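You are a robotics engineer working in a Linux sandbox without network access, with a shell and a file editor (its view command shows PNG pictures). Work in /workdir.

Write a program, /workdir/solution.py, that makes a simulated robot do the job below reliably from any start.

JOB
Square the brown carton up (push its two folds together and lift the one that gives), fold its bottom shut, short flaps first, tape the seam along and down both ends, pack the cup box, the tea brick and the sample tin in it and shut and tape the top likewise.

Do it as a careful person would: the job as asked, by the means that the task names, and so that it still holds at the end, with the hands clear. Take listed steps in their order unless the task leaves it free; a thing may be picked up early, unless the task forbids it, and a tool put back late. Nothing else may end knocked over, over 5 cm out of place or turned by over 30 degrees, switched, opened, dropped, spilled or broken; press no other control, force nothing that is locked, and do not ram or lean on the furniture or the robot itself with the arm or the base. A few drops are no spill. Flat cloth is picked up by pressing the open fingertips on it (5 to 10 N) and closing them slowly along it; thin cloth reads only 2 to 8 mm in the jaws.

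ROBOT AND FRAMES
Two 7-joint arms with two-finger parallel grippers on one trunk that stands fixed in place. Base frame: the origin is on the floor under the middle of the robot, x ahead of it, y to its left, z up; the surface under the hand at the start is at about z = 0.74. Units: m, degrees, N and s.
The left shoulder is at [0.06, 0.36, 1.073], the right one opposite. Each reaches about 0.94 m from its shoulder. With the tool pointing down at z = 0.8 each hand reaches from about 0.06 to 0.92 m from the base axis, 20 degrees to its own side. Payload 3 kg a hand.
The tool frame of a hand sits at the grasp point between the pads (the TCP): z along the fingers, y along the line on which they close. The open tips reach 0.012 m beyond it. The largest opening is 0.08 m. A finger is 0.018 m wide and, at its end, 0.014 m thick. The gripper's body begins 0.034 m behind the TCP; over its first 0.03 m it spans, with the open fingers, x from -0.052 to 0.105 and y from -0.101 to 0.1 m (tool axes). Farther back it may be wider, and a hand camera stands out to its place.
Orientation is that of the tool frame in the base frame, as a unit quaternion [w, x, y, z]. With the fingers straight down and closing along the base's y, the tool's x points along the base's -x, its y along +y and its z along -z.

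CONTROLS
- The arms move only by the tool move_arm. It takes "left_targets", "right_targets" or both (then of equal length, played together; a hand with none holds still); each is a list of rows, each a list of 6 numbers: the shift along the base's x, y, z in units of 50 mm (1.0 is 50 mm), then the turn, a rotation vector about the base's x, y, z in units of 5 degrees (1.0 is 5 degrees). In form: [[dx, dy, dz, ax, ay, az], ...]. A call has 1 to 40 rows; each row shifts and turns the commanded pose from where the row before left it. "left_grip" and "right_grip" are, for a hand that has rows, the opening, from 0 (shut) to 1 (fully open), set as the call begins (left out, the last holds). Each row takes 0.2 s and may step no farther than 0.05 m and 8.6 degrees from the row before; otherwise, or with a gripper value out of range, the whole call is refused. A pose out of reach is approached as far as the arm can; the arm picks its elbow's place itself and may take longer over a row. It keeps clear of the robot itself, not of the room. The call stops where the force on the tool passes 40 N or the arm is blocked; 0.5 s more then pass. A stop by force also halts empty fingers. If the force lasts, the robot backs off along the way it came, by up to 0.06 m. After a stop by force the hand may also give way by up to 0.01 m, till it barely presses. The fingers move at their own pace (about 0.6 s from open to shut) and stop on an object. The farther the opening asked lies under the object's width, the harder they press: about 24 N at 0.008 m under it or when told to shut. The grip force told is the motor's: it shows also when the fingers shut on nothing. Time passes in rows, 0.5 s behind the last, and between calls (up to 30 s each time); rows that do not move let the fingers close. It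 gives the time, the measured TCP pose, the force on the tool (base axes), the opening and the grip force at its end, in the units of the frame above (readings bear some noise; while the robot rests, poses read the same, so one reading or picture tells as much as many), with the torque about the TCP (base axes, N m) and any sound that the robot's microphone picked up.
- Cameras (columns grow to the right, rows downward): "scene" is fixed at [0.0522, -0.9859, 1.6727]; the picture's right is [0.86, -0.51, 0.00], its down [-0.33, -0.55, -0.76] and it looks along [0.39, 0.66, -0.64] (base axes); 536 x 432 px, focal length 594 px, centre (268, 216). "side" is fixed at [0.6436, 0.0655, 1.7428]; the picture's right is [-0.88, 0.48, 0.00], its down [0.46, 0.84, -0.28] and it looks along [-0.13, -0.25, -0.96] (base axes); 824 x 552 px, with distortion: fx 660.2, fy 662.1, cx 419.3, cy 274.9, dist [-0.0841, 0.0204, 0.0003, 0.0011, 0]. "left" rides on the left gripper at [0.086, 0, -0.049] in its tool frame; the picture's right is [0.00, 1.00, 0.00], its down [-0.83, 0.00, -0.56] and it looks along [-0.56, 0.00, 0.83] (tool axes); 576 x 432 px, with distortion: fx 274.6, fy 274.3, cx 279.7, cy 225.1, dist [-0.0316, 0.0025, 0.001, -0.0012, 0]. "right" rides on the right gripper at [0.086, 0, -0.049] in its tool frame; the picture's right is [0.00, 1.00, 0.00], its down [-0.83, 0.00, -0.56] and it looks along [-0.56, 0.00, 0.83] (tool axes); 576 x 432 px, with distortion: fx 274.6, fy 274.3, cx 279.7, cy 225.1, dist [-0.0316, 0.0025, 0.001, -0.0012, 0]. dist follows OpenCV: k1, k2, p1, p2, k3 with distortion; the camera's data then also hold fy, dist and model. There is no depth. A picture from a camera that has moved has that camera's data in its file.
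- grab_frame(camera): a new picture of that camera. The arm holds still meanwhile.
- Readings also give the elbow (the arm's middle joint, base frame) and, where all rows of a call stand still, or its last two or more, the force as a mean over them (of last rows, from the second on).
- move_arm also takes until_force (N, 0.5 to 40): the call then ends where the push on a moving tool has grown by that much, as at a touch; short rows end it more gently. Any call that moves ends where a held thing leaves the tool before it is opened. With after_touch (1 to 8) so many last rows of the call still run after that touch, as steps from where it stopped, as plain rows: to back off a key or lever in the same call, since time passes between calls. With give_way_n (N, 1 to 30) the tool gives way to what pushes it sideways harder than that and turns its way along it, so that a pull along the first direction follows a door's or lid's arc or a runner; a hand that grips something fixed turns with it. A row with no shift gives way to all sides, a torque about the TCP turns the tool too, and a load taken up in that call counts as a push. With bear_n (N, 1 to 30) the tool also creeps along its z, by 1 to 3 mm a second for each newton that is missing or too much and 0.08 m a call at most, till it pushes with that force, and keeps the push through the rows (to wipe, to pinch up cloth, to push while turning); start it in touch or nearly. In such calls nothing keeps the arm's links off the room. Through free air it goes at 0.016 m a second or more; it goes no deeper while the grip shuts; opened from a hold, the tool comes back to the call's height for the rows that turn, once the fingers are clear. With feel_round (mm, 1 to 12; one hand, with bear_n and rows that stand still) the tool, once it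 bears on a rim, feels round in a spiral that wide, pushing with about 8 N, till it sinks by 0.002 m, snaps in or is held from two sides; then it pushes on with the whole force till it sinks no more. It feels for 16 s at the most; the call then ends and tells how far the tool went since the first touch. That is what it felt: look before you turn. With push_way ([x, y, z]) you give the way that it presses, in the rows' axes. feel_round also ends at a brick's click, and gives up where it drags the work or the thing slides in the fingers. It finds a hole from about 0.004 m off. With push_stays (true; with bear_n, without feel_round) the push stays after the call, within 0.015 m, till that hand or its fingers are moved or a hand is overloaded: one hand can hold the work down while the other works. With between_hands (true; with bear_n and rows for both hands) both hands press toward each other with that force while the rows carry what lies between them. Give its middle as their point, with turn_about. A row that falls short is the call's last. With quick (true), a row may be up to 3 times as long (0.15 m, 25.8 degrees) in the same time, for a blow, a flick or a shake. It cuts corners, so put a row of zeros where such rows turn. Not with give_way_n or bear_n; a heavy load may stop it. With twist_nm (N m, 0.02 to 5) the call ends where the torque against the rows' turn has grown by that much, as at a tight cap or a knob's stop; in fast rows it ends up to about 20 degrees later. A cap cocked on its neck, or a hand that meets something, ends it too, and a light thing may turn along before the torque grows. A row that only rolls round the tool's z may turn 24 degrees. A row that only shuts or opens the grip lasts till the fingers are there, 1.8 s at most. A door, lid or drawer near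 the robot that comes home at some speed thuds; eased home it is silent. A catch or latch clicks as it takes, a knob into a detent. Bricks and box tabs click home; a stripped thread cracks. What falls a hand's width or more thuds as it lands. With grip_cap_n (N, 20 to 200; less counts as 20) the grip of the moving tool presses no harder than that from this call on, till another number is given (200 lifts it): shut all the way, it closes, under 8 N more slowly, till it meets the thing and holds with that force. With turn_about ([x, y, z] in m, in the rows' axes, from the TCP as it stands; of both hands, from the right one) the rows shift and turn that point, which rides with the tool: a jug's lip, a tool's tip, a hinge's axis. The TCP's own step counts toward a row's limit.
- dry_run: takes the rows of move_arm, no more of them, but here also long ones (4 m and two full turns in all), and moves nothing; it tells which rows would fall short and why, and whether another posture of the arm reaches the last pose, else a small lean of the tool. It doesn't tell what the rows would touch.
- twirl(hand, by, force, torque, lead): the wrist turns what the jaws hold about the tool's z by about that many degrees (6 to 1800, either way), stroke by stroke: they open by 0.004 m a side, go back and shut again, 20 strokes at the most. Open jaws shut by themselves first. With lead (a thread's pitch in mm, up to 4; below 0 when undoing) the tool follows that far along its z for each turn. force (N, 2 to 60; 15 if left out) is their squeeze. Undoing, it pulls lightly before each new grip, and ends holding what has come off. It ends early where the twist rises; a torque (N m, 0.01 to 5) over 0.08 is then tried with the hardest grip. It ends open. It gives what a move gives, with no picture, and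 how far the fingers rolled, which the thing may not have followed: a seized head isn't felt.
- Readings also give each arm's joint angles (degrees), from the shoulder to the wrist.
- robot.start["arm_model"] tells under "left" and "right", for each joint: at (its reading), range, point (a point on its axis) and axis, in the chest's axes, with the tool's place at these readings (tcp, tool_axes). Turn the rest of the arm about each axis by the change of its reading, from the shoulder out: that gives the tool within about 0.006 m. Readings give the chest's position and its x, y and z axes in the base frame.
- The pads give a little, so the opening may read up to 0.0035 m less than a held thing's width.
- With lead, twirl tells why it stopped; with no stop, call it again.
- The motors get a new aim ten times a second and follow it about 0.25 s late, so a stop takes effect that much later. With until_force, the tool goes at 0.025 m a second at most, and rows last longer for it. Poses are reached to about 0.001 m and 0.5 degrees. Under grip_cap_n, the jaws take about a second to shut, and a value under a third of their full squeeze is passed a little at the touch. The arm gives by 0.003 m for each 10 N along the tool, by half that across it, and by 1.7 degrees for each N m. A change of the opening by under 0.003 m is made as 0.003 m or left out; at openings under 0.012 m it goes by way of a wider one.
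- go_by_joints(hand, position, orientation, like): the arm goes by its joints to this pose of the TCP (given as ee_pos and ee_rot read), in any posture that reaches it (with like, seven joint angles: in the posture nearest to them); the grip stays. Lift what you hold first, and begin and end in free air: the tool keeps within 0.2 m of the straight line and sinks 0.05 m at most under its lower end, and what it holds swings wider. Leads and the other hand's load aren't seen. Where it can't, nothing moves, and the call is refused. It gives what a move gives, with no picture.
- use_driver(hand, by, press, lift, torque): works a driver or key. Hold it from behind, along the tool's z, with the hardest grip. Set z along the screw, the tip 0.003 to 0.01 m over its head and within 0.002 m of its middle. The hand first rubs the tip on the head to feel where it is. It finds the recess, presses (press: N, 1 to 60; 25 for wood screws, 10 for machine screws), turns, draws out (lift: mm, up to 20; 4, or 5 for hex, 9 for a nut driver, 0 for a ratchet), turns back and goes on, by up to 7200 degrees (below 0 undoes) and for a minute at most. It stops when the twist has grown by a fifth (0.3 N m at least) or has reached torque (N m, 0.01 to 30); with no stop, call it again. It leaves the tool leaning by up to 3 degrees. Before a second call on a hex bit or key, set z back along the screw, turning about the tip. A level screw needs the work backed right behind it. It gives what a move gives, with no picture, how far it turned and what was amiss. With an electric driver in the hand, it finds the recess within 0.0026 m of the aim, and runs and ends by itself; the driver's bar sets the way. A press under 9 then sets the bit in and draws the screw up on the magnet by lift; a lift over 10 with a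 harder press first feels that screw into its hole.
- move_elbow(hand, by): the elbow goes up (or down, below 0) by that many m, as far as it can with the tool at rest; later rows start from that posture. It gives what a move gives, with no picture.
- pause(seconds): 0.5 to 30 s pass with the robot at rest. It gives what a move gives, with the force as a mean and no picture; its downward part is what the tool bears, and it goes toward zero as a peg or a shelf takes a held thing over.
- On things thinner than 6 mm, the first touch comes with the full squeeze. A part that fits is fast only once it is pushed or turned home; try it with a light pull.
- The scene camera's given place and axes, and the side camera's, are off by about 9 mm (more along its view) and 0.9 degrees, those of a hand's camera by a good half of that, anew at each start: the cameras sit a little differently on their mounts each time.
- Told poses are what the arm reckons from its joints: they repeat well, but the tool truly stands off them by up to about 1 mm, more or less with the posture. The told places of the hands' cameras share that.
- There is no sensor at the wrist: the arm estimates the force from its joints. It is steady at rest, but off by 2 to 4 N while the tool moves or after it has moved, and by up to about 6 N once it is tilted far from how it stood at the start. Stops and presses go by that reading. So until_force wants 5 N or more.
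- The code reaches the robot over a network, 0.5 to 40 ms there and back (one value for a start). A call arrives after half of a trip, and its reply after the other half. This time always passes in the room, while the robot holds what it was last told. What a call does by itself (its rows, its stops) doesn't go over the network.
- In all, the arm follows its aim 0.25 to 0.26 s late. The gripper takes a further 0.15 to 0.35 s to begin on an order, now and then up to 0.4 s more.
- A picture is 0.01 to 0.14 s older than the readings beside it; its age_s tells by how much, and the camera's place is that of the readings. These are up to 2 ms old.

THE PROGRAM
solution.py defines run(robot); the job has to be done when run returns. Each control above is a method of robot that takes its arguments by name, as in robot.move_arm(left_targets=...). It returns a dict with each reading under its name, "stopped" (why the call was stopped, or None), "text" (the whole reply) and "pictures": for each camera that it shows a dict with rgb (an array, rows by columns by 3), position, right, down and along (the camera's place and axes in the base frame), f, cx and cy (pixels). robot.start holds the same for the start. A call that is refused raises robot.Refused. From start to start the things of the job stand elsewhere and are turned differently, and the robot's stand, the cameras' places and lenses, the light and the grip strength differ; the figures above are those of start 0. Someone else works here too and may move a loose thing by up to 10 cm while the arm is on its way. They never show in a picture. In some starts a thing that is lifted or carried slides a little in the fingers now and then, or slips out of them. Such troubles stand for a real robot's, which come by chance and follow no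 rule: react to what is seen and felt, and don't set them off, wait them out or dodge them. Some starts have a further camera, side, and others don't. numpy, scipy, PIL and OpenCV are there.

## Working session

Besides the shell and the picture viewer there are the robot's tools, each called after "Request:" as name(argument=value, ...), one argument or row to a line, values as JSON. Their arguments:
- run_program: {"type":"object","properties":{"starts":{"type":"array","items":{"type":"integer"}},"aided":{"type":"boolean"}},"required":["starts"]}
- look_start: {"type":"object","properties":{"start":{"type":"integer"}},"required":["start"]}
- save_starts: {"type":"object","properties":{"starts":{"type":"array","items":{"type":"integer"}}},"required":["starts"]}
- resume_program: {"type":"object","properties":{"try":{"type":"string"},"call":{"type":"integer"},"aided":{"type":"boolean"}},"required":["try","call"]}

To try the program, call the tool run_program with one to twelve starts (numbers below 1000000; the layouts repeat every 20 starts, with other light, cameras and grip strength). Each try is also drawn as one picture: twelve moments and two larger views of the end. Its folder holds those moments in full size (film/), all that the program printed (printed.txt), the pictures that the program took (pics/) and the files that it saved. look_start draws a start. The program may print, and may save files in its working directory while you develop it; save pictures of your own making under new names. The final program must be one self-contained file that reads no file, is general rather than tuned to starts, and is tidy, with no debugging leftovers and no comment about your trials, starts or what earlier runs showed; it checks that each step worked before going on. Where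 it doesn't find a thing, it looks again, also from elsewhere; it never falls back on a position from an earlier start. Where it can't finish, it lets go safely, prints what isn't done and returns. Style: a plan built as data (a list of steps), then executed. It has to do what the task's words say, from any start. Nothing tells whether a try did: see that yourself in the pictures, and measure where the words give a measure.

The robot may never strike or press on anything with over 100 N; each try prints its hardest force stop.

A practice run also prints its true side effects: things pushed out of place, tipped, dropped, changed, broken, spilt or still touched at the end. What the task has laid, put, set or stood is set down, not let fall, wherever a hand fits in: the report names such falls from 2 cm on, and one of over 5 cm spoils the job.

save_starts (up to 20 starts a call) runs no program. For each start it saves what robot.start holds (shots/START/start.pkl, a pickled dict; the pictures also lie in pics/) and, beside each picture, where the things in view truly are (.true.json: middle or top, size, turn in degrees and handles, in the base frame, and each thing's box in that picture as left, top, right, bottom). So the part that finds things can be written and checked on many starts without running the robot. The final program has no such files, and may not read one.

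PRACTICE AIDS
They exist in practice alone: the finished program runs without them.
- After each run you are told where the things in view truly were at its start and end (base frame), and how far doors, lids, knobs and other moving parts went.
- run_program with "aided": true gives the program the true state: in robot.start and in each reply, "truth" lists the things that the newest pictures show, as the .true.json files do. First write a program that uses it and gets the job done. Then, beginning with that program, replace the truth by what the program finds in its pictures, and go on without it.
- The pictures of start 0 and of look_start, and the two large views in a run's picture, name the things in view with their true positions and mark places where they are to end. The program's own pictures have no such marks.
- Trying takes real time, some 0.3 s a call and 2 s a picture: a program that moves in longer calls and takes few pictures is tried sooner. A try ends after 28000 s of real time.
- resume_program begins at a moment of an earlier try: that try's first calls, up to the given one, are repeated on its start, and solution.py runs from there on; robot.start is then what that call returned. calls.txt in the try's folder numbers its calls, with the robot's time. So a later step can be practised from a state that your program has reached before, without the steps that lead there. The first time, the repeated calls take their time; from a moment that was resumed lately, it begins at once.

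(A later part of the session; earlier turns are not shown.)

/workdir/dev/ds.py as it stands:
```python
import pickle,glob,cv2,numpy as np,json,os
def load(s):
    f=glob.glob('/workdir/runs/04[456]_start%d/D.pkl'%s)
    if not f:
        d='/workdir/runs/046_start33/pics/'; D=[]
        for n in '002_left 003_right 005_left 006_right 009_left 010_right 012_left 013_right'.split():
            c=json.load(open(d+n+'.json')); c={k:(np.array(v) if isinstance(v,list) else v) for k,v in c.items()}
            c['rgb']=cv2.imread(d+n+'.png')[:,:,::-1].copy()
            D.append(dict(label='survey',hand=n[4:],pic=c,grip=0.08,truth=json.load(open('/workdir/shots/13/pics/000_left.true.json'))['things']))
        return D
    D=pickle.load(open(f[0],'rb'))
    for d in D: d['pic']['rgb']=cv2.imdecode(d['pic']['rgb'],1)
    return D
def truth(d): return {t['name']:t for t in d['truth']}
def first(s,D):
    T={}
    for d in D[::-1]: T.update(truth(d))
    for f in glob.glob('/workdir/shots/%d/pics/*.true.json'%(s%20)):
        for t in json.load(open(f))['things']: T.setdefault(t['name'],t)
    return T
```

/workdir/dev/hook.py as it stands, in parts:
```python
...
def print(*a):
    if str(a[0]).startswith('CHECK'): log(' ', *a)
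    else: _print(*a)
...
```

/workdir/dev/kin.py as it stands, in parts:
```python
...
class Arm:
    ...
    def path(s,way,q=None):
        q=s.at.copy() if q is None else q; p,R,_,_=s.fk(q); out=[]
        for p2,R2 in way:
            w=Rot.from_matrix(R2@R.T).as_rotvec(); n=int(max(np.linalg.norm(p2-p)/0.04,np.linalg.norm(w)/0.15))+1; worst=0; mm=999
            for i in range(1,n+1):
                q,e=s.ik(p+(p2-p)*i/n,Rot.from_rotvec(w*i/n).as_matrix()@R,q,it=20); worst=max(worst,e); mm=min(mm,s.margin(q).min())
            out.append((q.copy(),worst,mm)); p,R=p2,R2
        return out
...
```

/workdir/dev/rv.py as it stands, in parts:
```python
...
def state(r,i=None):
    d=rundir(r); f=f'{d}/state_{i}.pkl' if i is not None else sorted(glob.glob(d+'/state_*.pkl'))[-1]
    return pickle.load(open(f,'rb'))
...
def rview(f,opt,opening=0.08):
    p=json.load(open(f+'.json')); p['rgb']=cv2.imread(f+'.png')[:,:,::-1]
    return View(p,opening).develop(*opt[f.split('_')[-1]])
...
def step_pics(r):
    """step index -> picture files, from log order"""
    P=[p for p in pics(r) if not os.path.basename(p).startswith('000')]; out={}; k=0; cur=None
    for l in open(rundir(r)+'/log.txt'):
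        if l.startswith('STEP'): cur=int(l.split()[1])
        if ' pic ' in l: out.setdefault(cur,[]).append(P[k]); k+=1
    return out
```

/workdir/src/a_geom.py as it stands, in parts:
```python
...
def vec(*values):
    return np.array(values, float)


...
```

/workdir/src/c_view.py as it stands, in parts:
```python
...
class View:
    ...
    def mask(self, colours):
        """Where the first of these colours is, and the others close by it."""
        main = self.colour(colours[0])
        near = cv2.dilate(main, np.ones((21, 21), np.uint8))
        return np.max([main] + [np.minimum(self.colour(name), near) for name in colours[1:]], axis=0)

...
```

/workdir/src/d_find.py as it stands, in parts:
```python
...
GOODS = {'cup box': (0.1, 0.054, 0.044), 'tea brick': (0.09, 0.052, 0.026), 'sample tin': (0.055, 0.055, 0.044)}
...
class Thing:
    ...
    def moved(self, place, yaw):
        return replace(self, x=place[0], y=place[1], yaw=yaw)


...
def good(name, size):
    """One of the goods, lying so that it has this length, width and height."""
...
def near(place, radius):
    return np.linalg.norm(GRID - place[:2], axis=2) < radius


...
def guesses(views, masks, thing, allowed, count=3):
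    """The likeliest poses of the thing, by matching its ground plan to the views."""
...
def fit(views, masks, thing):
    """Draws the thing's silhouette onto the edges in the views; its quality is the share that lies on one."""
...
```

```bash
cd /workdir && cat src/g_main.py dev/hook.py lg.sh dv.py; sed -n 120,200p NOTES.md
```

```text
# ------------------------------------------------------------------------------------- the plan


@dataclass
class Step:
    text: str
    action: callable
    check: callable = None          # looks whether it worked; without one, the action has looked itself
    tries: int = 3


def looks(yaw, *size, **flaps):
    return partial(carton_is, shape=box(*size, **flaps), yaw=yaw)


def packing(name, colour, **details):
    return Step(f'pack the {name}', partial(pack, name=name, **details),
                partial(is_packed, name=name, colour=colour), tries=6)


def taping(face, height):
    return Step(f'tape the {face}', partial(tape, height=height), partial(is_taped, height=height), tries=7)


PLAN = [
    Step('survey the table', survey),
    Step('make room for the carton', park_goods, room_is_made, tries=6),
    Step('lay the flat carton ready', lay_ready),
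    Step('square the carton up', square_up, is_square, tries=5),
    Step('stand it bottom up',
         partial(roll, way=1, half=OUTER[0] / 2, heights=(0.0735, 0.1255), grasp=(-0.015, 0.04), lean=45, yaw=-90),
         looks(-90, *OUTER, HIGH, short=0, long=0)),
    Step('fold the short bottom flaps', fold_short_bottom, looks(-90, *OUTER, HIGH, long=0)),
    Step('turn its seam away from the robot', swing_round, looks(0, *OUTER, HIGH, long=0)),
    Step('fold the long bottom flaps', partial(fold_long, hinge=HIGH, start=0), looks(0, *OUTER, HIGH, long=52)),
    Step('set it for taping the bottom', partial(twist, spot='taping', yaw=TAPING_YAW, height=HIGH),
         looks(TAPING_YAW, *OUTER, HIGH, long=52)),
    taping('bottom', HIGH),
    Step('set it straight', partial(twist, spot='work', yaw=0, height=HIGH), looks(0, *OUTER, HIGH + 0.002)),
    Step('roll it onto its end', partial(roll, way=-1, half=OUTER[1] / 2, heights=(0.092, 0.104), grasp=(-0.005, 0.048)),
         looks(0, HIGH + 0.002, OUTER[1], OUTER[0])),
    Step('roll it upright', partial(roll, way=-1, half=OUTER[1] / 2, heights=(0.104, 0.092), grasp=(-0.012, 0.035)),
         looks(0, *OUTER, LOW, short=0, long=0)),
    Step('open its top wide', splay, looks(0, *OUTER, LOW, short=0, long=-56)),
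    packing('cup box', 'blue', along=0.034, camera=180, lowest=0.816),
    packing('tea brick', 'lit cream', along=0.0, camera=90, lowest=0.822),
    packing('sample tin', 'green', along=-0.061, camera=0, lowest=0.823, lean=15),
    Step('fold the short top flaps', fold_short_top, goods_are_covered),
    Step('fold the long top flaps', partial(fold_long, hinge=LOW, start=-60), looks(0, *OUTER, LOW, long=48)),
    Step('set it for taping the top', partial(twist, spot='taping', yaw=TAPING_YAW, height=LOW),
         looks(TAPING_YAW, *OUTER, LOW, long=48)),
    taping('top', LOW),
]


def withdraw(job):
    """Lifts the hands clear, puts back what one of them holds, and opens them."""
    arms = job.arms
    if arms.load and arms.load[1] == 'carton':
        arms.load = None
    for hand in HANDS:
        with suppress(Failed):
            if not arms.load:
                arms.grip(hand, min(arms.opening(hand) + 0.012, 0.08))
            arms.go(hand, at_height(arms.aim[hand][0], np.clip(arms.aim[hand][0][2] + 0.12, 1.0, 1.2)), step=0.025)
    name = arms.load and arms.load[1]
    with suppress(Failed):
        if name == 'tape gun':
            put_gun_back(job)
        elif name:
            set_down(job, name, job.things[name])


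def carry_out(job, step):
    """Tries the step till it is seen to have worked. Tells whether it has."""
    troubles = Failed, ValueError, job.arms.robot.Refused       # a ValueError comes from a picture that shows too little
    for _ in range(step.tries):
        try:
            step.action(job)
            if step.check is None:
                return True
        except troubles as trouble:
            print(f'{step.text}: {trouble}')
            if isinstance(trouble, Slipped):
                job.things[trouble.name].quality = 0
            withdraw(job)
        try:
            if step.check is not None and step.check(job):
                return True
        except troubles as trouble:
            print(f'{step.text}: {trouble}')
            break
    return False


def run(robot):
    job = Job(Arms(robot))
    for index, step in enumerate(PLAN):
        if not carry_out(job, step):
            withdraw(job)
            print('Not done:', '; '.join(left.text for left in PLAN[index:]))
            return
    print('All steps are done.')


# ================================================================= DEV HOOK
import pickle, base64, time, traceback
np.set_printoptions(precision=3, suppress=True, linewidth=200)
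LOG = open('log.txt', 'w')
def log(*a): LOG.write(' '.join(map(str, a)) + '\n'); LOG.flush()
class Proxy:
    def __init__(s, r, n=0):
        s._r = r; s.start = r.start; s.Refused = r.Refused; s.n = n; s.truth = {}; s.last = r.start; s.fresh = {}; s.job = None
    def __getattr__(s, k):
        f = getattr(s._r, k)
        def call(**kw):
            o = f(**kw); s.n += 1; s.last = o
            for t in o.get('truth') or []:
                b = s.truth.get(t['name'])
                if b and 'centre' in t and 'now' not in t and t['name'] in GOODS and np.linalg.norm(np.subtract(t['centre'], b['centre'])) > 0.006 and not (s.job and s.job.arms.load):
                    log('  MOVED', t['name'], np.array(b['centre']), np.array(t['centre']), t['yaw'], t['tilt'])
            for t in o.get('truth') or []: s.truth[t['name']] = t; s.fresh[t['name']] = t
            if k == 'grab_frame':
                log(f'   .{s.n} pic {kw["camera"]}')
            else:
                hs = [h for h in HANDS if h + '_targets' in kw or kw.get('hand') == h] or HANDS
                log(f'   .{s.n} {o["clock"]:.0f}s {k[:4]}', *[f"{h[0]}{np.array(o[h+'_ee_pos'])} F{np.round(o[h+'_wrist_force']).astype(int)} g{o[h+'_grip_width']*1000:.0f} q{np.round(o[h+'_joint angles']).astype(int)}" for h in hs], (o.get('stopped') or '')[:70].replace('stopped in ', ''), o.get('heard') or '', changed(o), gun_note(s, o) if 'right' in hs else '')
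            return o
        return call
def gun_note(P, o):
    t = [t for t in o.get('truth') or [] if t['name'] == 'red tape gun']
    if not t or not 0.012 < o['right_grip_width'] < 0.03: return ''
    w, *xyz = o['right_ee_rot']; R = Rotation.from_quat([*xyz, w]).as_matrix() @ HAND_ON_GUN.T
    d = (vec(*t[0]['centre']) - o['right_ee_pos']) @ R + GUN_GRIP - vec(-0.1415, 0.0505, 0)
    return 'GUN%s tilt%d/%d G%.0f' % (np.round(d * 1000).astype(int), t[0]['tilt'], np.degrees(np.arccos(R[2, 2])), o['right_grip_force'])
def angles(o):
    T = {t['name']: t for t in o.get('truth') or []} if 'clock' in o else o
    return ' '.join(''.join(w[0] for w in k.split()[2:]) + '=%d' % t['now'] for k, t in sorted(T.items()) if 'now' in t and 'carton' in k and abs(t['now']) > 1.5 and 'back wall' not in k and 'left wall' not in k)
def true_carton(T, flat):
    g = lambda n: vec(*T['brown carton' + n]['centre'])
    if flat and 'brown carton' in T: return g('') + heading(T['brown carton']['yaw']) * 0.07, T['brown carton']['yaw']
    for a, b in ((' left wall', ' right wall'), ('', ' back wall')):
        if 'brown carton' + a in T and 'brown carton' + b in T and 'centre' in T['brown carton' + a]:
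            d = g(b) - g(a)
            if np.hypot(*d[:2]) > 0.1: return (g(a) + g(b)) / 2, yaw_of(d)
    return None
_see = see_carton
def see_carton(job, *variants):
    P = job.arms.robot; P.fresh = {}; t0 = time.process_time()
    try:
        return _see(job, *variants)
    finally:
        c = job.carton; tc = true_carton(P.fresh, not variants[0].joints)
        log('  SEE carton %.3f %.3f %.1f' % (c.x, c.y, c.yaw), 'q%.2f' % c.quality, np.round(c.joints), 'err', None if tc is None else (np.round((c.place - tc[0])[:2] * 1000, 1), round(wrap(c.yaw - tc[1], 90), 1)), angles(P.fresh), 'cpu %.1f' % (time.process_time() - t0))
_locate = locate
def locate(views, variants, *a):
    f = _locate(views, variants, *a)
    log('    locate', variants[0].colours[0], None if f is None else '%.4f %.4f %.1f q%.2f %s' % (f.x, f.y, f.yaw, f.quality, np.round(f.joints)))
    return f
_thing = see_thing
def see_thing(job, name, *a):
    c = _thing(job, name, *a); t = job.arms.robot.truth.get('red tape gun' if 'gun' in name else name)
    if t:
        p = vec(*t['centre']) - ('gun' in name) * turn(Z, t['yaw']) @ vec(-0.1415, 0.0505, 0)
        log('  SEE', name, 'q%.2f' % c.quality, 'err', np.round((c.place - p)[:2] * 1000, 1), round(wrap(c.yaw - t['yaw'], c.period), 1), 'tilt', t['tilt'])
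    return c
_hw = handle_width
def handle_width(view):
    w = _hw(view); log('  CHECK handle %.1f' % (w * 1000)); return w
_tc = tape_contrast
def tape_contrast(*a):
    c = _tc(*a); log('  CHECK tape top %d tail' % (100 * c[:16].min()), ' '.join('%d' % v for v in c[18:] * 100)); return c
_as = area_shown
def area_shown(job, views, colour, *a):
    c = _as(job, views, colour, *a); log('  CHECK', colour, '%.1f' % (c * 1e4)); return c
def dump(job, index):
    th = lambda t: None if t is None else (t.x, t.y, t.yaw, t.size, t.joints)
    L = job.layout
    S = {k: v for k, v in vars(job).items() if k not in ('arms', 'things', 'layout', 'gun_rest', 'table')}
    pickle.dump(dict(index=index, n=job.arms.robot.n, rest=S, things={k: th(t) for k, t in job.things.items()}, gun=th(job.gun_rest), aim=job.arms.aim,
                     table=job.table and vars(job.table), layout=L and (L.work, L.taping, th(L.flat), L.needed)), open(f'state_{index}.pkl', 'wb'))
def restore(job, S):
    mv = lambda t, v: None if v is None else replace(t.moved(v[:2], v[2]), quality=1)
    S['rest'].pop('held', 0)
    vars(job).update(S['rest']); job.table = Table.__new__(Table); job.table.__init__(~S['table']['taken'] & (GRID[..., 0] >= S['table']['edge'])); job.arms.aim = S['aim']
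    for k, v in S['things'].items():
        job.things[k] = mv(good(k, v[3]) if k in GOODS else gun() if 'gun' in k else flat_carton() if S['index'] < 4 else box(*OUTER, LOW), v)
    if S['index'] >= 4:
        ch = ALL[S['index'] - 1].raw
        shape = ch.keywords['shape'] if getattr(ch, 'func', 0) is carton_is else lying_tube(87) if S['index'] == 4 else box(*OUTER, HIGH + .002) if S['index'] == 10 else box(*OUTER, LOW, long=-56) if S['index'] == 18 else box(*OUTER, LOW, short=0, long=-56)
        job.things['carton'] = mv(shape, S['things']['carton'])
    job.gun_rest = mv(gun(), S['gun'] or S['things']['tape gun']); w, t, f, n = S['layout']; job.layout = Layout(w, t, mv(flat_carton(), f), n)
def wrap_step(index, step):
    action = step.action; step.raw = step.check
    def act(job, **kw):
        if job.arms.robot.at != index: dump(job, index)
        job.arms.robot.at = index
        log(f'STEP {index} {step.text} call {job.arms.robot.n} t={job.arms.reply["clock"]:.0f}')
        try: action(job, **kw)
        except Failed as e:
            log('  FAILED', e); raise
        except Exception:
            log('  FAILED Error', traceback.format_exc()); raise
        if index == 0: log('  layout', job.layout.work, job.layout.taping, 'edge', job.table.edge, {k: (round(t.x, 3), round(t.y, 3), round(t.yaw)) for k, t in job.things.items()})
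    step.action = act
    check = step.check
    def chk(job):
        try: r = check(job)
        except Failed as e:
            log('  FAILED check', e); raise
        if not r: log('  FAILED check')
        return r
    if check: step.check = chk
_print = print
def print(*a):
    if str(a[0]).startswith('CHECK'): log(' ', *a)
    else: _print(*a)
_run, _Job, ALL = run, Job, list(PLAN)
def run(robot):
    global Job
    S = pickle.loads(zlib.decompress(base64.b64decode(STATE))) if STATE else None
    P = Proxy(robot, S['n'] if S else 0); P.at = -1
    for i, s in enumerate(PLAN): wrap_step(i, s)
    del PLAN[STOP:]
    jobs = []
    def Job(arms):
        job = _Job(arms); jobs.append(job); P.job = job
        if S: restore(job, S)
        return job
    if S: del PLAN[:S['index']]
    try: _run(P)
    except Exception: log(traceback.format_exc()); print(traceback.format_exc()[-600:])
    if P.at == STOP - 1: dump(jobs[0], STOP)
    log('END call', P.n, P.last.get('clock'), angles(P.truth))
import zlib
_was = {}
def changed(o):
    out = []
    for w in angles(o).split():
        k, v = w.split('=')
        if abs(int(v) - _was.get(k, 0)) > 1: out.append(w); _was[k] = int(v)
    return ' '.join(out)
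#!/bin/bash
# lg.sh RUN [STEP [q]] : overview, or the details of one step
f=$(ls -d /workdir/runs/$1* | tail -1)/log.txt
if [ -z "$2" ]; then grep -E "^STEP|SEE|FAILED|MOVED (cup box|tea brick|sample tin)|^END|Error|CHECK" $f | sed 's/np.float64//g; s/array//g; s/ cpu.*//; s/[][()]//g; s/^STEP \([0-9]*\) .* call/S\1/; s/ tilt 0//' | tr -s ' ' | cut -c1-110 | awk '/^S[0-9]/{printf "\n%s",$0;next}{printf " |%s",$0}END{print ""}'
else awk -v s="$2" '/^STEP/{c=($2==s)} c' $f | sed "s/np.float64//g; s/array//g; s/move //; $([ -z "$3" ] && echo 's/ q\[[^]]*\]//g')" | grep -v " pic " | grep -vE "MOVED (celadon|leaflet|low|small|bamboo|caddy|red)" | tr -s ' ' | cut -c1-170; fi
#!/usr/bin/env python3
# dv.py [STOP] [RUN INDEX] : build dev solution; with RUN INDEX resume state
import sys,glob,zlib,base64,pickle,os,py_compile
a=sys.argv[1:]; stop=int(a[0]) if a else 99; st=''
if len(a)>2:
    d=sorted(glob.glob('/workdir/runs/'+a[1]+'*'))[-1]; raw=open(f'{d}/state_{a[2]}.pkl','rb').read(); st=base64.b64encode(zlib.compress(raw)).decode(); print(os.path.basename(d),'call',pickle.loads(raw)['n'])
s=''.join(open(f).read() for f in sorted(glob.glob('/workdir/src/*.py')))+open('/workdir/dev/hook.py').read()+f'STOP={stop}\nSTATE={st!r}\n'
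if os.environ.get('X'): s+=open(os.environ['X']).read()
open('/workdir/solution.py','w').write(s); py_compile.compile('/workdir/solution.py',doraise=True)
```

```bash
cd /workdir && ./lg.sh 074_start60 14 | head -60; echo; ./lg.sh 074_start68 14; ./lg.sh 074_start68 15; ./lg.sh 074_start68 16; ls runs/074_start68 runs/074_start68/film; cat dev/rv.py
```

```text
STEP 14 pack the cup box call 220 t=437
 .221 442s l[0.384 0.212 1. ] F[1 1 0] g80 
 .222 444s l[0.384 0.211 0.829] F[0 0 1] g80 
 locate blue 0.3842 0.2127 -0.1 q0.59 []
 SEE cup box q0.59 err [-1.8 1.7] -0.1 tilt 0
 .224 449s l[0.384 0.212 0.829] F[1 1 0] g72 
 .225 452s l[0.384 0.211 0.796] F[2 2 0] g72 row 8 (left hand): the force on the tool changed by as much 
 FAILED the cup box is not where it was seen
 .226 453s l[0.384 0.211 0.796] F[2 3 0] g80 
 .227 455s l[0.384 0.212 1. ] F[ 1 1 -1] g80 
 .228 457s r[ 0.528 -0.252 1.172] F[0 1 1] g80 
 .229 458s r[ 0.528 -0.251 1.199] F[ 1 -1 -2] g80 
 .230 461s l[0.524 0.135 1.173] F[-1 1 0] g80 r[ 0.526 -0.251 1.172] F[ 1 -1 2] g80 
 .231 463s go_b l[0.526 0.134 1.173] F[-1 2 0] g80 
 locate card 0.4989 -0.0588 -0.3 q0.91 [ -3. -58. -60. 1. -0.]
 SEE carton 0.499 -0.059 -0.3 q0.91 [ -3. -58. -60. 1. -0.] err (([-0.1, -0.3]), (-0.1)) btf=-57 ftf=-56 rw=87 cpu 1.1
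 CHECK blue 0.0
 FAILED check
STEP 14 pack the cup box call 233 t=463
 .234 467s l[0.384 0.213 1. ] F[2 1 0] g80 
 .235 468s l[0.384 0.213 0.829] F[-1 1 2] g80 
 locate blue 0.3862 0.2119 0.1 q0.86 []
 SEE cup box q0.86 err [0.2 0.9] 0.1 tilt 0
 .237 474s l[0.386 0.213 0.828] F[-2 0 -1] g72 
 .238 476s l[0.387 0.213 0.795] F[0 1 3] g72 row 9 (left hand): the force on the tool changed by as much 
 FAILED the cup box is not where it was seen
 .239 478s l[0.387 0.212 0.796] F[2 1 0] g80 
 .240 480s l[0.386 0.213 1. ] F[1 2 0] g80 
 .241 482s r[ 0.526 -0.251 1.172] F[0 0 2] g80 
 .242 482s r[ 0.526 -0.251 1.199] F[ 0 0 -1] g80 
 .243 486s l[0.526 0.135 1.173] F[0 2 0] g80 r[ 0.526 -0.251 1.172] F[-2 -1 2] g80 
 .244 487s go_b l[0.526 0.134 1.172] F[0 0 0] g80 
 locate card 0.4989 -0.0591 -0.3 q0.90 [ -3. -58. -60. 1. -0.]
 SEE carton 0.499 -0.059 -0.3 q0.90 [ -3. -58. -60. 1. -0.] err (([-0.1, -0.6]), (-0.1)) btf=-57 ftf=-56 rw=87 cpu 1.0
 CHECK blue 0.0
 FAILED check
STEP 14 pack the cup box call 246 t=487
 .247 492s l[0.387 0.212 1. ] F[0 1 1] g80 
 .248 493s l[0.387 0.212 0.829] F[3 0 1] g80 
 locate blue 0.3842 0.2126 -0.1 q0.65 []
 SEE cup box q0.65 err [-1.8 1.6] -0.1 tilt 0
 .250 499s l[0.385 0.212 0.828] F[-1 3 2] g72 
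 .251 501s l[0.384 0.212 0.796] F[1 1 2] g72 row 9 (left hand): the force on the tool changed by as much 
 FAILED the cup box is not where it was seen
 .252 502s l[0.384 0.211 0.796] F[0 1 1] g80 
 .253 505s l[0.384 0.212 1. ] F[ 0 0 -1] g80 
 .254 506s r[ 0.526 -0.251 1.172] F[ 0 0 -2] g80 
 .255 507s r[ 0.526 -0.251 1.199] F[ 1 -1 -1] g80 
 .256 510s l[0.526 0.134 1.173] F[-1 1 0] g80 r[ 0.526 -0.251 1.173] F[1 0 1] g80 
 .257 512s go_b l[0.526 0.134 1.173] F[0 2 1] g80 
 locate card 0.4988 -0.0589 -0.4 q0.90 [ -3. -58. -60. 1. -0.]
 SEE carton 0.499 -0.059 -0.4 q0.90 [ -3. -58. -60. 1. -0.] err (([-0.2, -0.4]), (-0.1)) btf=-57 ftf=-56 rw=87 cpu 1.2
 CHECK blue 0.0
 FAILED check
STEP 14 pack the cup box call 259 t=512
 .260 516s l[0.384 0.213 1. ] F[0 0 1] g80 
 .261 518s l[0.384 0.213 0.829] F[0 0 1] g80 
 locate blue 0.3864 0.2119 0.2 q0.80 []
 SEE cup box q0.80 err [0.4 0.9] 0.2 tilt 0
 .263 524s l[0.387 0.213 0.829] F[1 0 0] g72 

STEP 14 pack the cup box call 188 t=364
 .189 368s l[0.354 0.254 0.999] F[-1 0 0] g80 
 .190 369s l[0.354 0.254 0.829] F[1 0 0] g80 
 locate blue 0.3525 0.2540 40.7 q0.75 []
 SEE cup box q0.75 err [-1.5 -2. ] -0.3 tilt 0
 .192 371s l[0.352 0.253 0.829] F[ 0 0 -1] g72 
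 .193 373s l[0.351 0.254 0.783] F[-2 0 -1] g72 
 .194 375s l[0.352 0.254 0.783] F[1 0 1] g53 
 .195 376s paus l[0.352 0.254 0.783] F[0 0 1] g53 r[ 0.526 -0.264 1.172] F[1 0 3] g80 
 .196 377s l[0.352 0.255 0.844] F[ 0 0 -2] g53 
 .197 378s l[0.352 0.254 0.965] F[ 1 0 -1] g53 
 .198 383s l[ 0.517 -0.073 0.965] F[-1 0 -3] g53 
 .199 384s l[ 0.517 -0.073 0.875] F[ 0 0 -1] g53 
 .200 387s l[ 0.533 -0.075 0.824] F[-1 0 14] g53 btf=-81 ftf=-86 
 MOVED cup box [ 0.529 -0.075 0.802] [ 0.53 -0.076 0.769] 180.0 0
 .201 390s l[ 0.533 -0.076 0.83 ] F[-2 0 3] g66 btf=-67 ftf=-71 
 .202 392s l[ 0.517 -0.073 1. ] F[2 0 0] g66 btf=-58 ftf=-57 
 .203 395s l[0.525 0.12 1.173] F[ 0 -1 0] g80 r[ 0.526 -0.266 1.172] F[-1 0 2] g80 
 locate card 0.4981 -0.0722 -0.1 q0.89 [ -2. -60. -55. 2. -0.]
 SEE carton 0.498 -0.072 -0.1 q0.89 [ -2. -60. -55. 2. -0.] err (([ 0.6, -1.7]), (0.2)) btf=-58 ftf=-57 rw=87 cpu 1.1
 CHECK blue 52.4
STEP 15 pack the tea brick call 205 t=395
 .206 398s l[0.472 0.27 1. ] F[0 0 0] g80 
 .207 399s l[0.471 0.271 0.829] F[0 0 0] g80 
 locate cream 0.4714 0.2711 115.4 q0.95 []
 SEE tea brick q0.95 err [ 0.4 -1.9] 0.4 tilt 0
 .209 401s l[0.471 0.27 0.829] F[ 0 -1 0] g70 
 .210 404s l[0.471 0.27 0.766] F[ 0 0 -2] g70 
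 .211 406s l[0.471 0.27 0.766] F[ 0 1 -1] g52 
 .212 407s paus l[0.471 0.27 0.766] F[ 0 1 -1] g52 r[ 0.525 -0.266 1.172] F[0 0 2] g80 
 .213 408s l[0.471 0.27 0.826] F[ 1 0 -3] g52 
 .214 410s l[0.471 0.27 0.965] F[ 0 1 -3] g52 
 .215 413s l[ 0.498 -0.073 0.965] F[ 1 1 -1] g52 
 .216 414s l[ 0.498 -0.073 0.875] F[ 0 -1 -2] g52 
 .217 419s l[ 0.498 -0.073 0.823] F[ 0 0 -1] g52 rtf=-3 
 MOVED tea brick [ 0.498 -0.07 0.809] [ 0.493 -0.07 0.802] 90.0 4
 .218 420s l[ 0.498 -0.073 0.823] F[0 0 0] g64 
 .219 423s l[ 0.499 -0.073 1.001] F[ 1 -1 0] g64 
 .220 425s l[0.524 0.121 1.174] F[ 0 -1 0] g80 r[ 0.526 -0.265 1.172] F[-1 0 2] g80 
 locate card 0.4984 -0.0720 -0.3 q0.92 [ -2. -60. -56. -1. -2.]
 SEE carton 0.498 -0.072 -0.3 q0.92 [ -2. -60. -56. -1. -2.] err (([ 0.4, -2. ]), (0.2)) btf=-58 ftf=-56 rw=87 cpu 1.1
 CHECK lit cream 60.6
STEP 16 pack the sample tin call 222 t=425
 .223 428s l[0.659 0.274 1.002] F[1 0 0] g80 
 .224 429s l[0.659 0.273 0.83 ] F[ 1 -1 -1] g80 
 locate green 0.6578 0.2720 -35.7 q0.93 []
 SEE sample tin q0.93 err [ 0.8 -4. ] 5.3 tilt 0
 .226 431s l[0.658 0.272 0.83 ] F[ 0 0 -1] g72 
 .227 433s l[0.658 0.272 0.785] F[ 0 -2 -2] g72 
 .228 435s l[0.658 0.272 0.785] F[ 0 -2 -2] g54 
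 .229 436s paus l[0.658 0.272 0.785] F[ 0 -2 -2] g54 r[ 0.525 -0.266 1.172] F[0 2 2] g80 
 .230 438s l[0.658 0.272 0.845] F[ 1 0 -3] g54 
 .231 439s l[0.657 0.272 0.966] F[ 1 0 -2] g54 
 .232 443s l[ 0.452 -0.071 0.966] F[0 0 0] g54 
 .233 445s l[ 0.452 -0.072 0.876] F[ 0 -1 -2] g54 
 .234 447s l[ 0.439 -0.073 0.83 ] F[-2 1 14] g54 btf=-74 ftf=-77 
 MOVED sample tin [ 0.449 -0.074 0.811] [ 0.434 -0.071 0.775] -92.0 89
 .235 450s l[ 0.44 -0.073 0.834] F[-1 1 3] g67 btf=-66 ftf=-70 
 .236 452s l[ 0.451 -0.071 1.001] F[0 0 0] g67 btf=-58 ftf=-56 
 .237 455s l[0.525 0.121 1.174] F[ 0 -1 0] g80 r[ 0.526 -0.265 1.172] F[0 1 2] g80 
 locate card 0.5007 -0.0725 -0.9 q0.92 [ -2. -60. -56. -1. -2.]
 SEE carton 0.501 -0.073 -0.9 q0.92 [ -2. -60. -56. -1. -2.] err (([ 0.7, -1.5]), (0.2)) btf=-58 ftf=-56 rw=87 cpu 0.9
 CHECK green 23.8
runs/074_start68:
calls.txt
film
film.png
log.txt
pics
printed.txt
solution.py
state_0.pkl
state_1.pkl
state_10.pkl
state_11.pkl
state_12.pkl
state_13.pkl
state_14.pkl
state_15.pkl
state_16.pkl
state_17.pkl
state_18.pkl
state_2.pkl
state_3.pkl
state_4.pkl
state_5.pkl
state_6.pkl
state_7.pkl
state_8.pkl
state_9.pkl

runs/074_start68/film:
00_0s.png
01_28s.png
02_52s.png
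03_74s.png
04_108s.png
05_145s.png
06_176s.png
07_224s.png
08_284s.png
09_359s.png
10_443s.png
11_547s.png
# helpers to look at pictures of a run
exec(open('/workdir/dev/vis.py').read())
import glob,json
def rundir(r): return sorted(glob.glob('/workdir/runs/'+r+'*'))[-1]
def state(r,i=None):
    d=rundir(r); f=f'{d}/state_{i}.pkl' if i is not None else sorted(glob.glob(d+'/state_*.pkl'))[-1]
    return pickle.load(open(f,'rb'))
def pics(r): return [f[:-4] for f in sorted(glob.glob(rundir(r)+'/pics/*.png'),key=lambda f:int(os.path.basename(f).split('_')[0])) if f.endswith(('left.png','right.png'))]
def rview(f,opt,opening=0.08):
    p=json.load(open(f+'.json')); p['rgb']=cv2.imread(f+'.png')[:,:,::-1]
    return View(p,opening).develop(*opt[f.split('_')[-1]])
def unfold(v,c,yaw,H,img=None):
    s,w=np.meshgrid(np.arange(-0.2,0.2,0.0007),np.arange(-0.06,0.06,0.0007)); e=0.1037
    P=np.dstack([np.clip(s,-e,e),w,H+0.002-np.maximum(np.abs(s)-e,0)])@turn(Z,yaw).T+vec(c[0],c[1],TABLE)
    im=cv2.remap(v.rgb if img is None else img,v.project(P).astype(np.float32),None,cv2.INTER_LINEAR)
    for k in (-0.05,0,):
        for sg in(1,-1): im[:8,int((sg*(e-k)+0.2)/0.0007)]=255
    return im
def step_pics(r):
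    """step index -> picture files, from log order"""
    P=[p for p in pics(r) if not os.path.basename(p).startswith('000')]; out={}; k=0; cur=None
    for l in open(rundir(r)+'/log.txt'):
        if l.startswith('STEP'): cur=int(l.split()[1])
        if ' pic ' in l: out.setdefault(cur,[]).append(P[k]); k+=1
    return out
```

```bash
cd /workdir && ls runs/074_start60/film; ./lg.sh 074_start60 14 | sed -n 60,75p; grep layout runs/074_start60/log.txt; python3 - <<'E'
exec(open('/workdir/dev/rv.py').read())
sp=step_pics('074_start60')
print([os.path.basename(p) for p in sp[14]])
ims=[cv2.imread(sp[14][i]+'.png') for i in (0,1)]
cv2.imwrite('/workdir/tmp/t.png',np.hstack(ims))
E
ls runs/074_start60/pics | head -12
```

```text
00_0s.png
01_40s.png
02_66s.png
03_108s.png
04_155s.png
05_201s.png
06_286s.png
07_357s.png
08_501s.png
09_696s.png
10_773s.png
11_898s.png
 .263 524s l[0.387 0.213 0.829] F[1 0 0] g72 
 .264 526s l[0.386 0.213 0.784] F[-1 1 1] g72 
 .265 528s l[0.386 0.213 0.784] F[0 1 0] g52 
 .266 529s paus l[0.386 0.213 0.784] F[0 0 0] g52 r[ 0.526 -0.251 1.173] F[0 0 0] g80 
 .267 530s l[0.386 0.214 0.844] F[0 1 0] g52 
 .268 532s l[0.386 0.213 0.965] F[ 1 3 -2] g52 
 .269 537s l[ 0.518 -0.059 0.965] F[0 0 0] g52 
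 .270 539s l[ 0.519 -0.058 0.875] F[1 2 1] g52 
 .271 541s l[ 0.534 -0.059 0.823] F[-1 1 14] g52 btf=-80 ftf=-81 
 MOVED cup box [ 0.534 -0.061 0.801] [ 0.534 -0.062 0.769] 0.0 0
 .272 544s l[ 0.534 -0.061 0.828] F[-1 1 2] g66 btf=-68 ftf=-70 
 .273 546s l[ 0.518 -0.058 1. ] F[ 1 1 -1] g66 btf=-57 ftf=-56 
 .274 550s l[0.524 0.134 1.173] F[0 0 1] g80 r[ 0.526 -0.252 1.173] F[2 0 1] g80 
 .275 551s go_b l[0.524 0.133 1.173] F[0 2 0] g80 
 locate card 0.4989 -0.0593 -0.3 q0.91 [ -3. -58. -60. 1. -0.]
 SEE carton 0.499 -0.059 -0.3 q0.91 [ -3. -58. -60. 1. -0.] err (([-0.1, -0.8]), (-0.1)) btf=-57 ftf=-56 rw=87 cpu 1.1
  layout [ 0.5  -0.06  0.74] [ 0.488 -0.032  0.74 ] edge 0.2520000000000001 {'carton': (np.float64(0.442), np.float64(-0.239), -170), 'tape gun': (np.float64(0.6), np.float64(-0.586), 5), 'cup box': (np.float64(0.47), np.float64(0.122), 47), 'tea brick': (np.float64(0.636), np.float64(0.083), 57), 'sample tin': (np.float64(0.554), np.float64(0.391), -15)}
['262_left', '272_left', '273_right', '276_left', '286_left', '287_right', '290_left', '300_left', '301_right', '304_left', '319_left', '320_right']
000_left.json
000_left.png
000_right.json
000_right.png
000_scene.json
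000_scene.png
000_side.json
000_side.png
002_left.json
002_left.png
003_right.json
003_right.png
```

View /workdir/runs/074_start60/film.png

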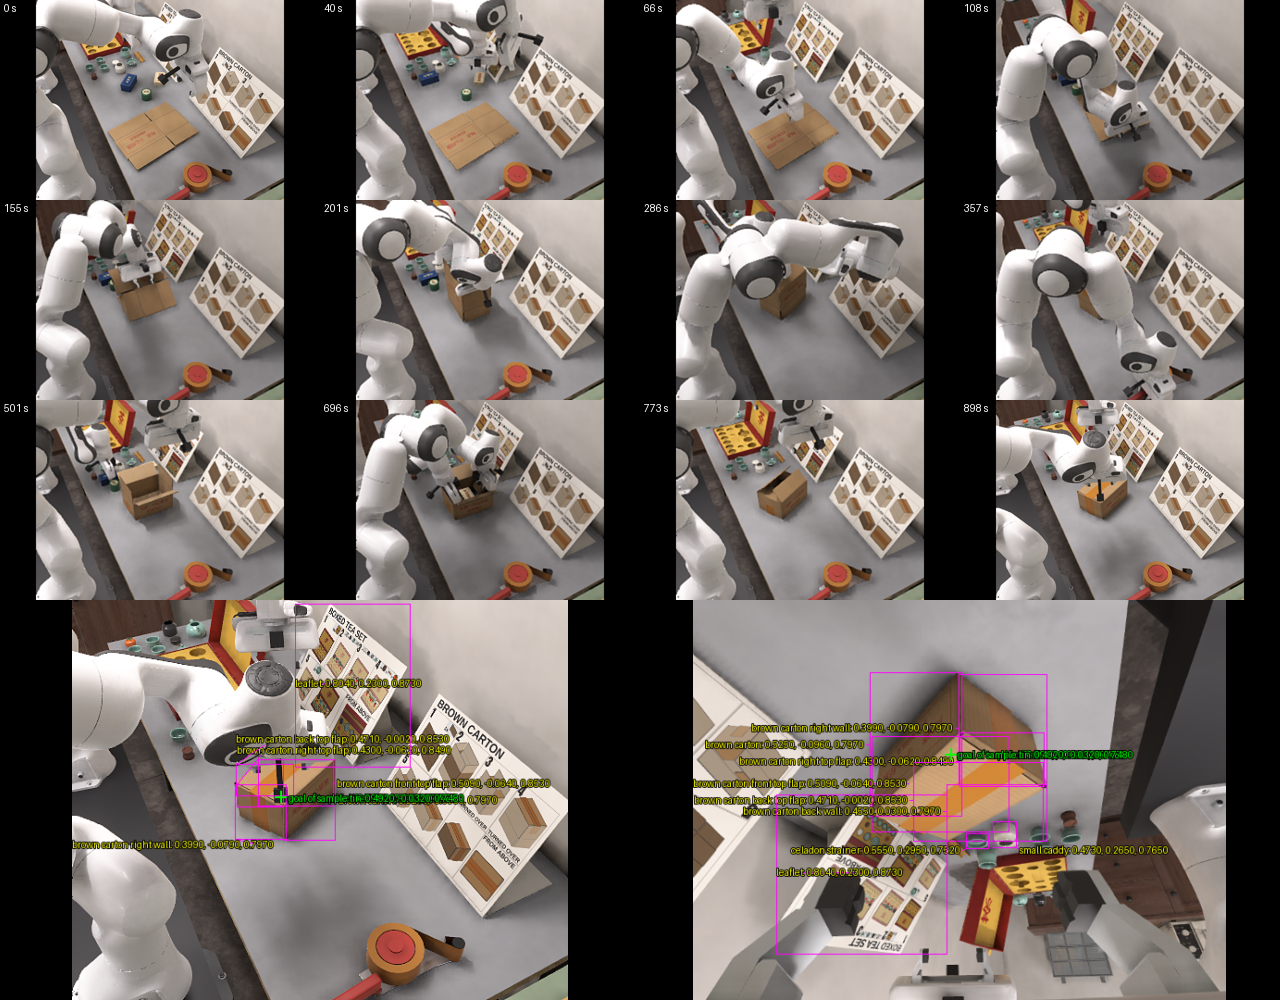

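```bash
cd /workdir && ./lg.sh 074_start60 | cut -c1-700; ./lg.sh 074_start60 0 | grep locate; ./lg.sh 074_start60 1 | grep -v "^ \." 
```

```text
S0 0 t=0
S1 12 t=10 | SEE cup box q0.77 err -2. 0.5 0.5 | SEE tea brick q0.95 err -1.4 1. -0.3
S2 38 t=58 | SEE carton 0.444 -0.237 -170.3 q0.98 err -0.3, -1.5, 0.7  | MOVED sample tin 0.515 -0.01 0.762 0.441 0.082 0.762 -49.0 0 | SEE carton 0.487 -0.129 -123.0 q0.98 err -0.4, -0.4, -0.0  | MOVED sample tin 0.441 0.082 0.762 0.393 0.101 0.762 -86.0 0 | SEE carton 0.498 -0.105 -91.1 q0.98 err -0.3, -0.4, -0.1 rw=2
S3 60 t=98 | MOVED sample tin 0.392 0.128 0.762 0.393 0.14 0.762 -79.0 0 | SEE carton 0.500 -0.049 -90.6 q0.92 94. err 0.4, 73.3, 0.4 rw=92
S4 96 t=162 | SEE carton 0.503 -0.061 -89.8 q0.89 1. 1. -1. -2. 1. err 0.2, -0.5, 0.5 rw=89
S5 105 t=179 | SEE carton 0.501 -0.061 -89.5 q0.90 1. 0. -1. err 0.3, -0.3, 0.5 lbf=90 rbf=90 rw=89
S6 115 t=206 | SEE carton 0.503 -0.061 -0.1 q0.93 2. -0. 0. err -0.1, -1.1, -0.1 lbf=90 rbf=90 rw=87
S7 124 t=223 | SEE carton 0.503 -0.064 -0.1 q0.92 2. 54. 51. err -0.1, -0.1, 0.2 bbf=50 fbf=50 lbf=90 rbf=90 rw=87
S8 133 t=248 | SEE carton 0.487 -0.033 26.8 q0.93 2. 52. 50. err -1.1, -0.6, 0.2 bbf=50 fbf=50 lbf=90 rbf=90 rw=87
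S9 141 t=260 | SEE tape gun q0.89 err 1.1 0.2 0.2 | CHECK handle 20.8 | SEE carton 0.484 -0.032 26.5 q0.89 2. 79. 77. err -0.6, 0.6, 0.0 bbf=90 fbf=90 lbf=90 rbf=90 rw=87 | CHECK tape top 70 tail 19 16 16 16 14 16 14 16 12 3 0 0 | CHECK tape top 68 tail 45 31 27 25 23 23 21 20 17 11 3 0
S10 184 t=366 | SEE carton 0.500 -0.060 -0.8 q0.91 2. err 0.1, -0. , 0.0 bbf=90 fbf=90 lbf=90 rbf=90 rw=87
S11 192 t=378 | SEE carton 0.498 -0.062 -0.4 q0.75 -2. err 33.8, -2.1, -0.0 bbf=90 fbf=90 rbf=89 rw=87
S12 201 t=396 | SEE carton 0.500 -0.059 -0.4 q0.93 -3. 1. 2. 1. -1. err 0.4, -0.6, -0.1 rw=87
S13 211 t=414 | SEE carton 0.499 -0.059 -0.4 q0.90 -3. -58. -60. 1. -0. err 0. , -0.3, -0.1 btf=-57 ftf=-56 rw=87
S14 220 t=437 | SEE cup box q0.59 err -1.8 1.7 -0.1 | FAILED the cup box is not where it was seen | SEE carton 0.499 -0.059 -0.3 q0.91 -3. -58. -60. 1. -0. err -0.1, -0.3, -0.1 btf=-57 ftf=-56 rw=87 | CHECK blue 0.0 | FAILED check
S14 233 t=463 | SEE cup box q0.86 err 0.2 0.9 0.1 | FAILED the cup box is not where it was seen | SEE carton 0.499 -0.059 -0.3 q0.90 -3. -58. -60. 1. -0. err -0.1, -0.6, -0.1 btf=-57 ftf=-56 rw=87 | CHECK blue 0.0 | FAILED check
S14 246 t=487 | SEE cup box q0.65 err -1.8 1.6 -0.1 | FAILED the cup box is not where it was seen | SEE carton 0.499 -0.059 -0.4 q0.90 -3. -58. -60. 1. -0. err -0.2, -0.4, -0.1 btf=-57 ftf=-56 rw=87 | CHECK blue 0.0 | FAILED check
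S14 259 t=512 | SEE cup box q0.80 err 0.4 0.9 0.2 | MOVED cup box 0.534 -0.061 0.801 0.534 -0.062 0.769 0.0 0 | SEE carton 0.499 -0.059 -0.3 q0.91 -3. -58. -60. 1. -0. err -0.1, -0.8, -0.1 btf=-57 ftf=-56 rw=87 | CHECK blue 48.6
S15 277 t=551 | SEE tea brick q0.95 err -1.1 1.1 0.1 | MOVED tea brick 0.5 -0.059 0.81 0.496 -0.059 0.802 -90.0 4 | SEE carton 0.500 -0.058 -0.5 q0.91 -3. -58. -61. -1. -2. err -0.3, -0.9, -0.2 btf=-56 ftf=-56 rw=87 | CHECK lit cream 62.4
S16 294 t=585 | SEE sample tin q0.95 err -1.4 -0.7 -89.4 | FAILED the sample tin slipped out of the fingers | MOVED sample tin 0.572 0.192 0.788 0.583 0.197 0.762 -69.0 180 | SEE carton 0.500 -0.058 -0.4 q0.91 -3. -58. -60. -1. -2. err -0.2, -0.8, -0.1 btf=-56 ftf=-56 rw=87 | CHECK green 0.0 | FAILED check
S16 326 t=628 | SEE sample tin q0.94 err -1. 0.6 40.5 tilt 180 | MOVED sample tin 0.44 -0.059 0.806 0.441 -0.059 0.769 -100.0 180 | SEE carton 0.500 -0.059 -0.5 q0.92 -3. -58. -60. -1. -2. err -0.3, -1. , -0.2 btf=-57 ftf=-56 rw=87 | CHECK green 24.0
S17 356 t=671 | MOVED tea brick 0.499 -0.059 0.803 0.493 -0.059 0.801 -93.0 4 | SEE carton 0.498 -0.059 -2.6 q0.94 -2. -58. -60. err -0.5, -0.9, 0.2 btf=-56 ftf=-56 ltf=87 rtf=86 rw=87 | CHECK blue 0.0 | CHECK blue 0.0 | CHECK green 0.0 | CHECK green 0.0
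S18 366 t=702 | SEE carton 0.498 -0.061 -1.9 q0.92 -3. 49. 57. err -0.1, -0.4, 0.0 btf=45 ftf=44 ltf=88 rtf=88 rw=87
S19 375 t=730 | MOVED cup box 0.53 -0.064 0.769 0.518 -0.021 0.769 27.0 4 | MOVED tea brick 0.492 -0.061 0.801 0.484 -0.036 0.801 -63.0 4 | SEE carton 0.488 -0.033 27.4 q0.93 -3. 44. 45. err -0.4, -0.5, 0.2 btf=45 ftf=44 ltf=88 rtf=88 rw=87
S20 383 t=744 | SEE tape gun q0.89 err 1.7 -0.2 0.2 | FAILED the tape gun slipped out of the fingers | SEE carton 0.488 -0.033 27.3 q0.94 -3. 43. 45. err -0. , -0.6, 0.1 btf=45 ftf=44 ltf=88 rtf=88 rw=87 | CHECK tape top -4 tail 2 0 0 0 -1 0 0 1 19 28 28 28 | FAILED check
S20 400 t=772 | SEE carton 0.488 -0.033 27.3 q0.94 -3. 43. 45. err -0.3, -0.4, 0.1 btf=45 ftf=44 ltf=88 rtf=88 rw=87 | SEE tape gun q0.89 err 0.9 0.2 0.4 | CHECK handle 20.8 | SEE carton 0.489 -0.033 27.1 q0.95 -3. 78. 79. err -0.6, -0.3, 0.3 btf=90 ftf=90 ltf=90 rtf=90 rw=87 | CHECK tape top 69 tail 29 22 21 21 20 19 19 18 20 24 26 23 | CHECK tape top 68 tail 35 26 25 24 23 23 23 23 21 21 20 19 |END call 459 None bbf=90 btf=90 fbf=90 ftf=90 lbf=89 ltf=90 rbf=89 rtf=90 rw=87
 locate card 0.4417 -0.2385 9.5 q0.94 []
 locate red 0.6004 -0.5862 5.2 q0.94 []
 locate blue 0.4700 0.1222 47.0 q0.94 []
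 locate cream 0.6357 0.0834 56.9 q0.97 []
 locate green 0.5539 0.3908 -15.2 q0.77 []
STEP 1 make room for the carton call 12 t=10
 locate blue 0.4690 0.1225 45.5 q0.77 []
 SEE cup box q0.77 err [-2. 0.5] 0.5 tilt 0
 locate cream 0.6346 0.0840 56.7 q0.95 []
 SEE tea brick q0.95 err [-1.4 1. ] -0.3 tilt 0
```

View /workdir/tmp/t.png

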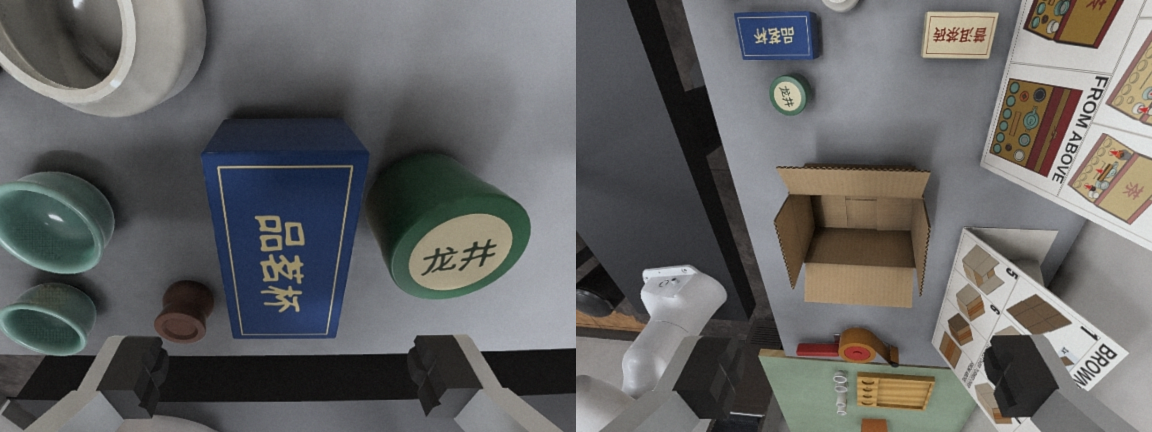

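```bash
cd /workdir && cat dev/vis.py; cat > tmp/s.py <<'E'
exec(open('/workdir/dev/rv.py').read())
r='074_start60'
S=state(r,1); opt=S['rest']['optics']
sp=step_pics(r)
views=[rview(f,opt) for f in sp[0]]
t=good('sample tin',GOODS['sample tin'])
masks=[v.mask(t.colours) for v in views]
for g in guesses(views,masks,t,near(vec(0.5,-0.1),0.75),8):
    f=fit(views,masks,g); print('%.3f %.3f -> %.3f %.3f q%.2f'%(g.x,g.y,f.x,f.y,f.quality))
f=fit(views,masks,t.moved((0.515,-0.01),0)); print(f.x,f.y,f.quality)
rows=[]
for v,m in list(zip(views,masks))[:4]:
    rows.append(np.hstack([v.rgb[:,:,::-1],cv2.cvtColor((m*255).astype(np.uint8),cv2.COLOR_GRAY2BGR)]))
cv2.imwrite('/workdir/tmp/t.png',cv2.resize(np.vstack([np.hstack(rows[:2]),np.hstack(rows[2:])]),None,fx=.7,fy=.7,interpolation=cv2.INTER_AREA))
E
python3 tmp/s.py
```

```text
import sys,time,os; sys.path.insert(0,'/workdir/dev')
for _f in sorted(os.listdir('/workdir/src')):
    if _f.endswith('.py'): exec(compile(open('/workdir/src/'+_f).read(),_f,'exec'))
from ds import *
np.set_printoptions(precision=1,suppress=True,linewidth=200)
CAL=pickle.load(open('/workdir/tmp/cal2.pkl','rb')) if os.path.exists('/workdir/tmp/cal2.pkl') else {}
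def views(s):
    D=load(s)
    for d in D: d['v']=View(d['pic'],d['grip'])
    for h in HANDS:
        if (s,h) not in CAL:
            V=[d['v'] for d in D if d['hand']==h and d['label']=='survey']
            CAL[s,h]=(mounting_error(V),table_grey(V)); pickle.dump(CAL,open('/workdir/tmp/cal2.pkl','wb'))
    for d in D: d['v'].develop(*CAL[s,d['hand']])
    return D
def grid(ims,n,f='/workdir/tmp/t.png'):
    ims=list(ims)
    while len(ims)%n: ims.append(ims[0]*0)
    cv2.imwrite(f,np.vstack([np.hstack(ims[i:i+n]) for i in range(0,len(ims),n)])[:,:,::-1])
def classes(v):
    col=dict(table=(128,128,128),card=(190,140,70),tape=(255,120,0),red=(255,0,0),blue=(0,0,255),green=(0,200,0),cream=(255,255,150))
    im=sum(v.colour(k)[...,None]*np.array(c) for k,c in col.items())
    im[v.clear==0]=(60,0,60)
    return np.clip(im,0,255).astype(np.uint8)
def draw(v,things,col=(0,255,255)):
    im=v.rgb.copy()
    for t in things:
        if t is None: continue
        P=t.parts(); w,n=outline(v,t)
        for p in v.project(w@np.vstack(P)): cv2.circle(im,tuple(np.round(p*8).astype(int)),8,col,-1,shift=3)
    return im
def tpose(T,n):
    t=T[n]; c=vec(*t['centre']); y=t['yaw']
    if n=='brown carton': c=c+heading(y)*0.07
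    if n=='red tape gun': c=c-turn(Z,y)@vec(-0.1415,0.0505,0)
    return c,y
def err(th,T,n):
    if th is None: return np.full(4,99.)
    c,y=tpose(T,n); d=turn(Z,-y)@(th.place-c)
    return np.r_[d[:2]*1000,0 if n=='sample tin' else wrap(th.yaw-y,th.period),th.quality*100]
0.552 0.392 -> 0.554 0.391 q0.77
0.396 0.316 -> 0.395 0.326 q0.19
0.396 0.392 -> 0.399 0.401 q0.16
0.512 -0.008 -> 0.515 -0.010 q0.91
0.324 0.352 -> 0.324 0.365 q0.26
0.508 0.020 -> 0.515 -0.010 q0.92
0.508 -0.036 -> 0.515 -0.010 q0.92
0.544 0.368 -> 0.554 0.391 q0.75
0.5146307608034761 -0.010191340631996454 0.9251101321585903
```

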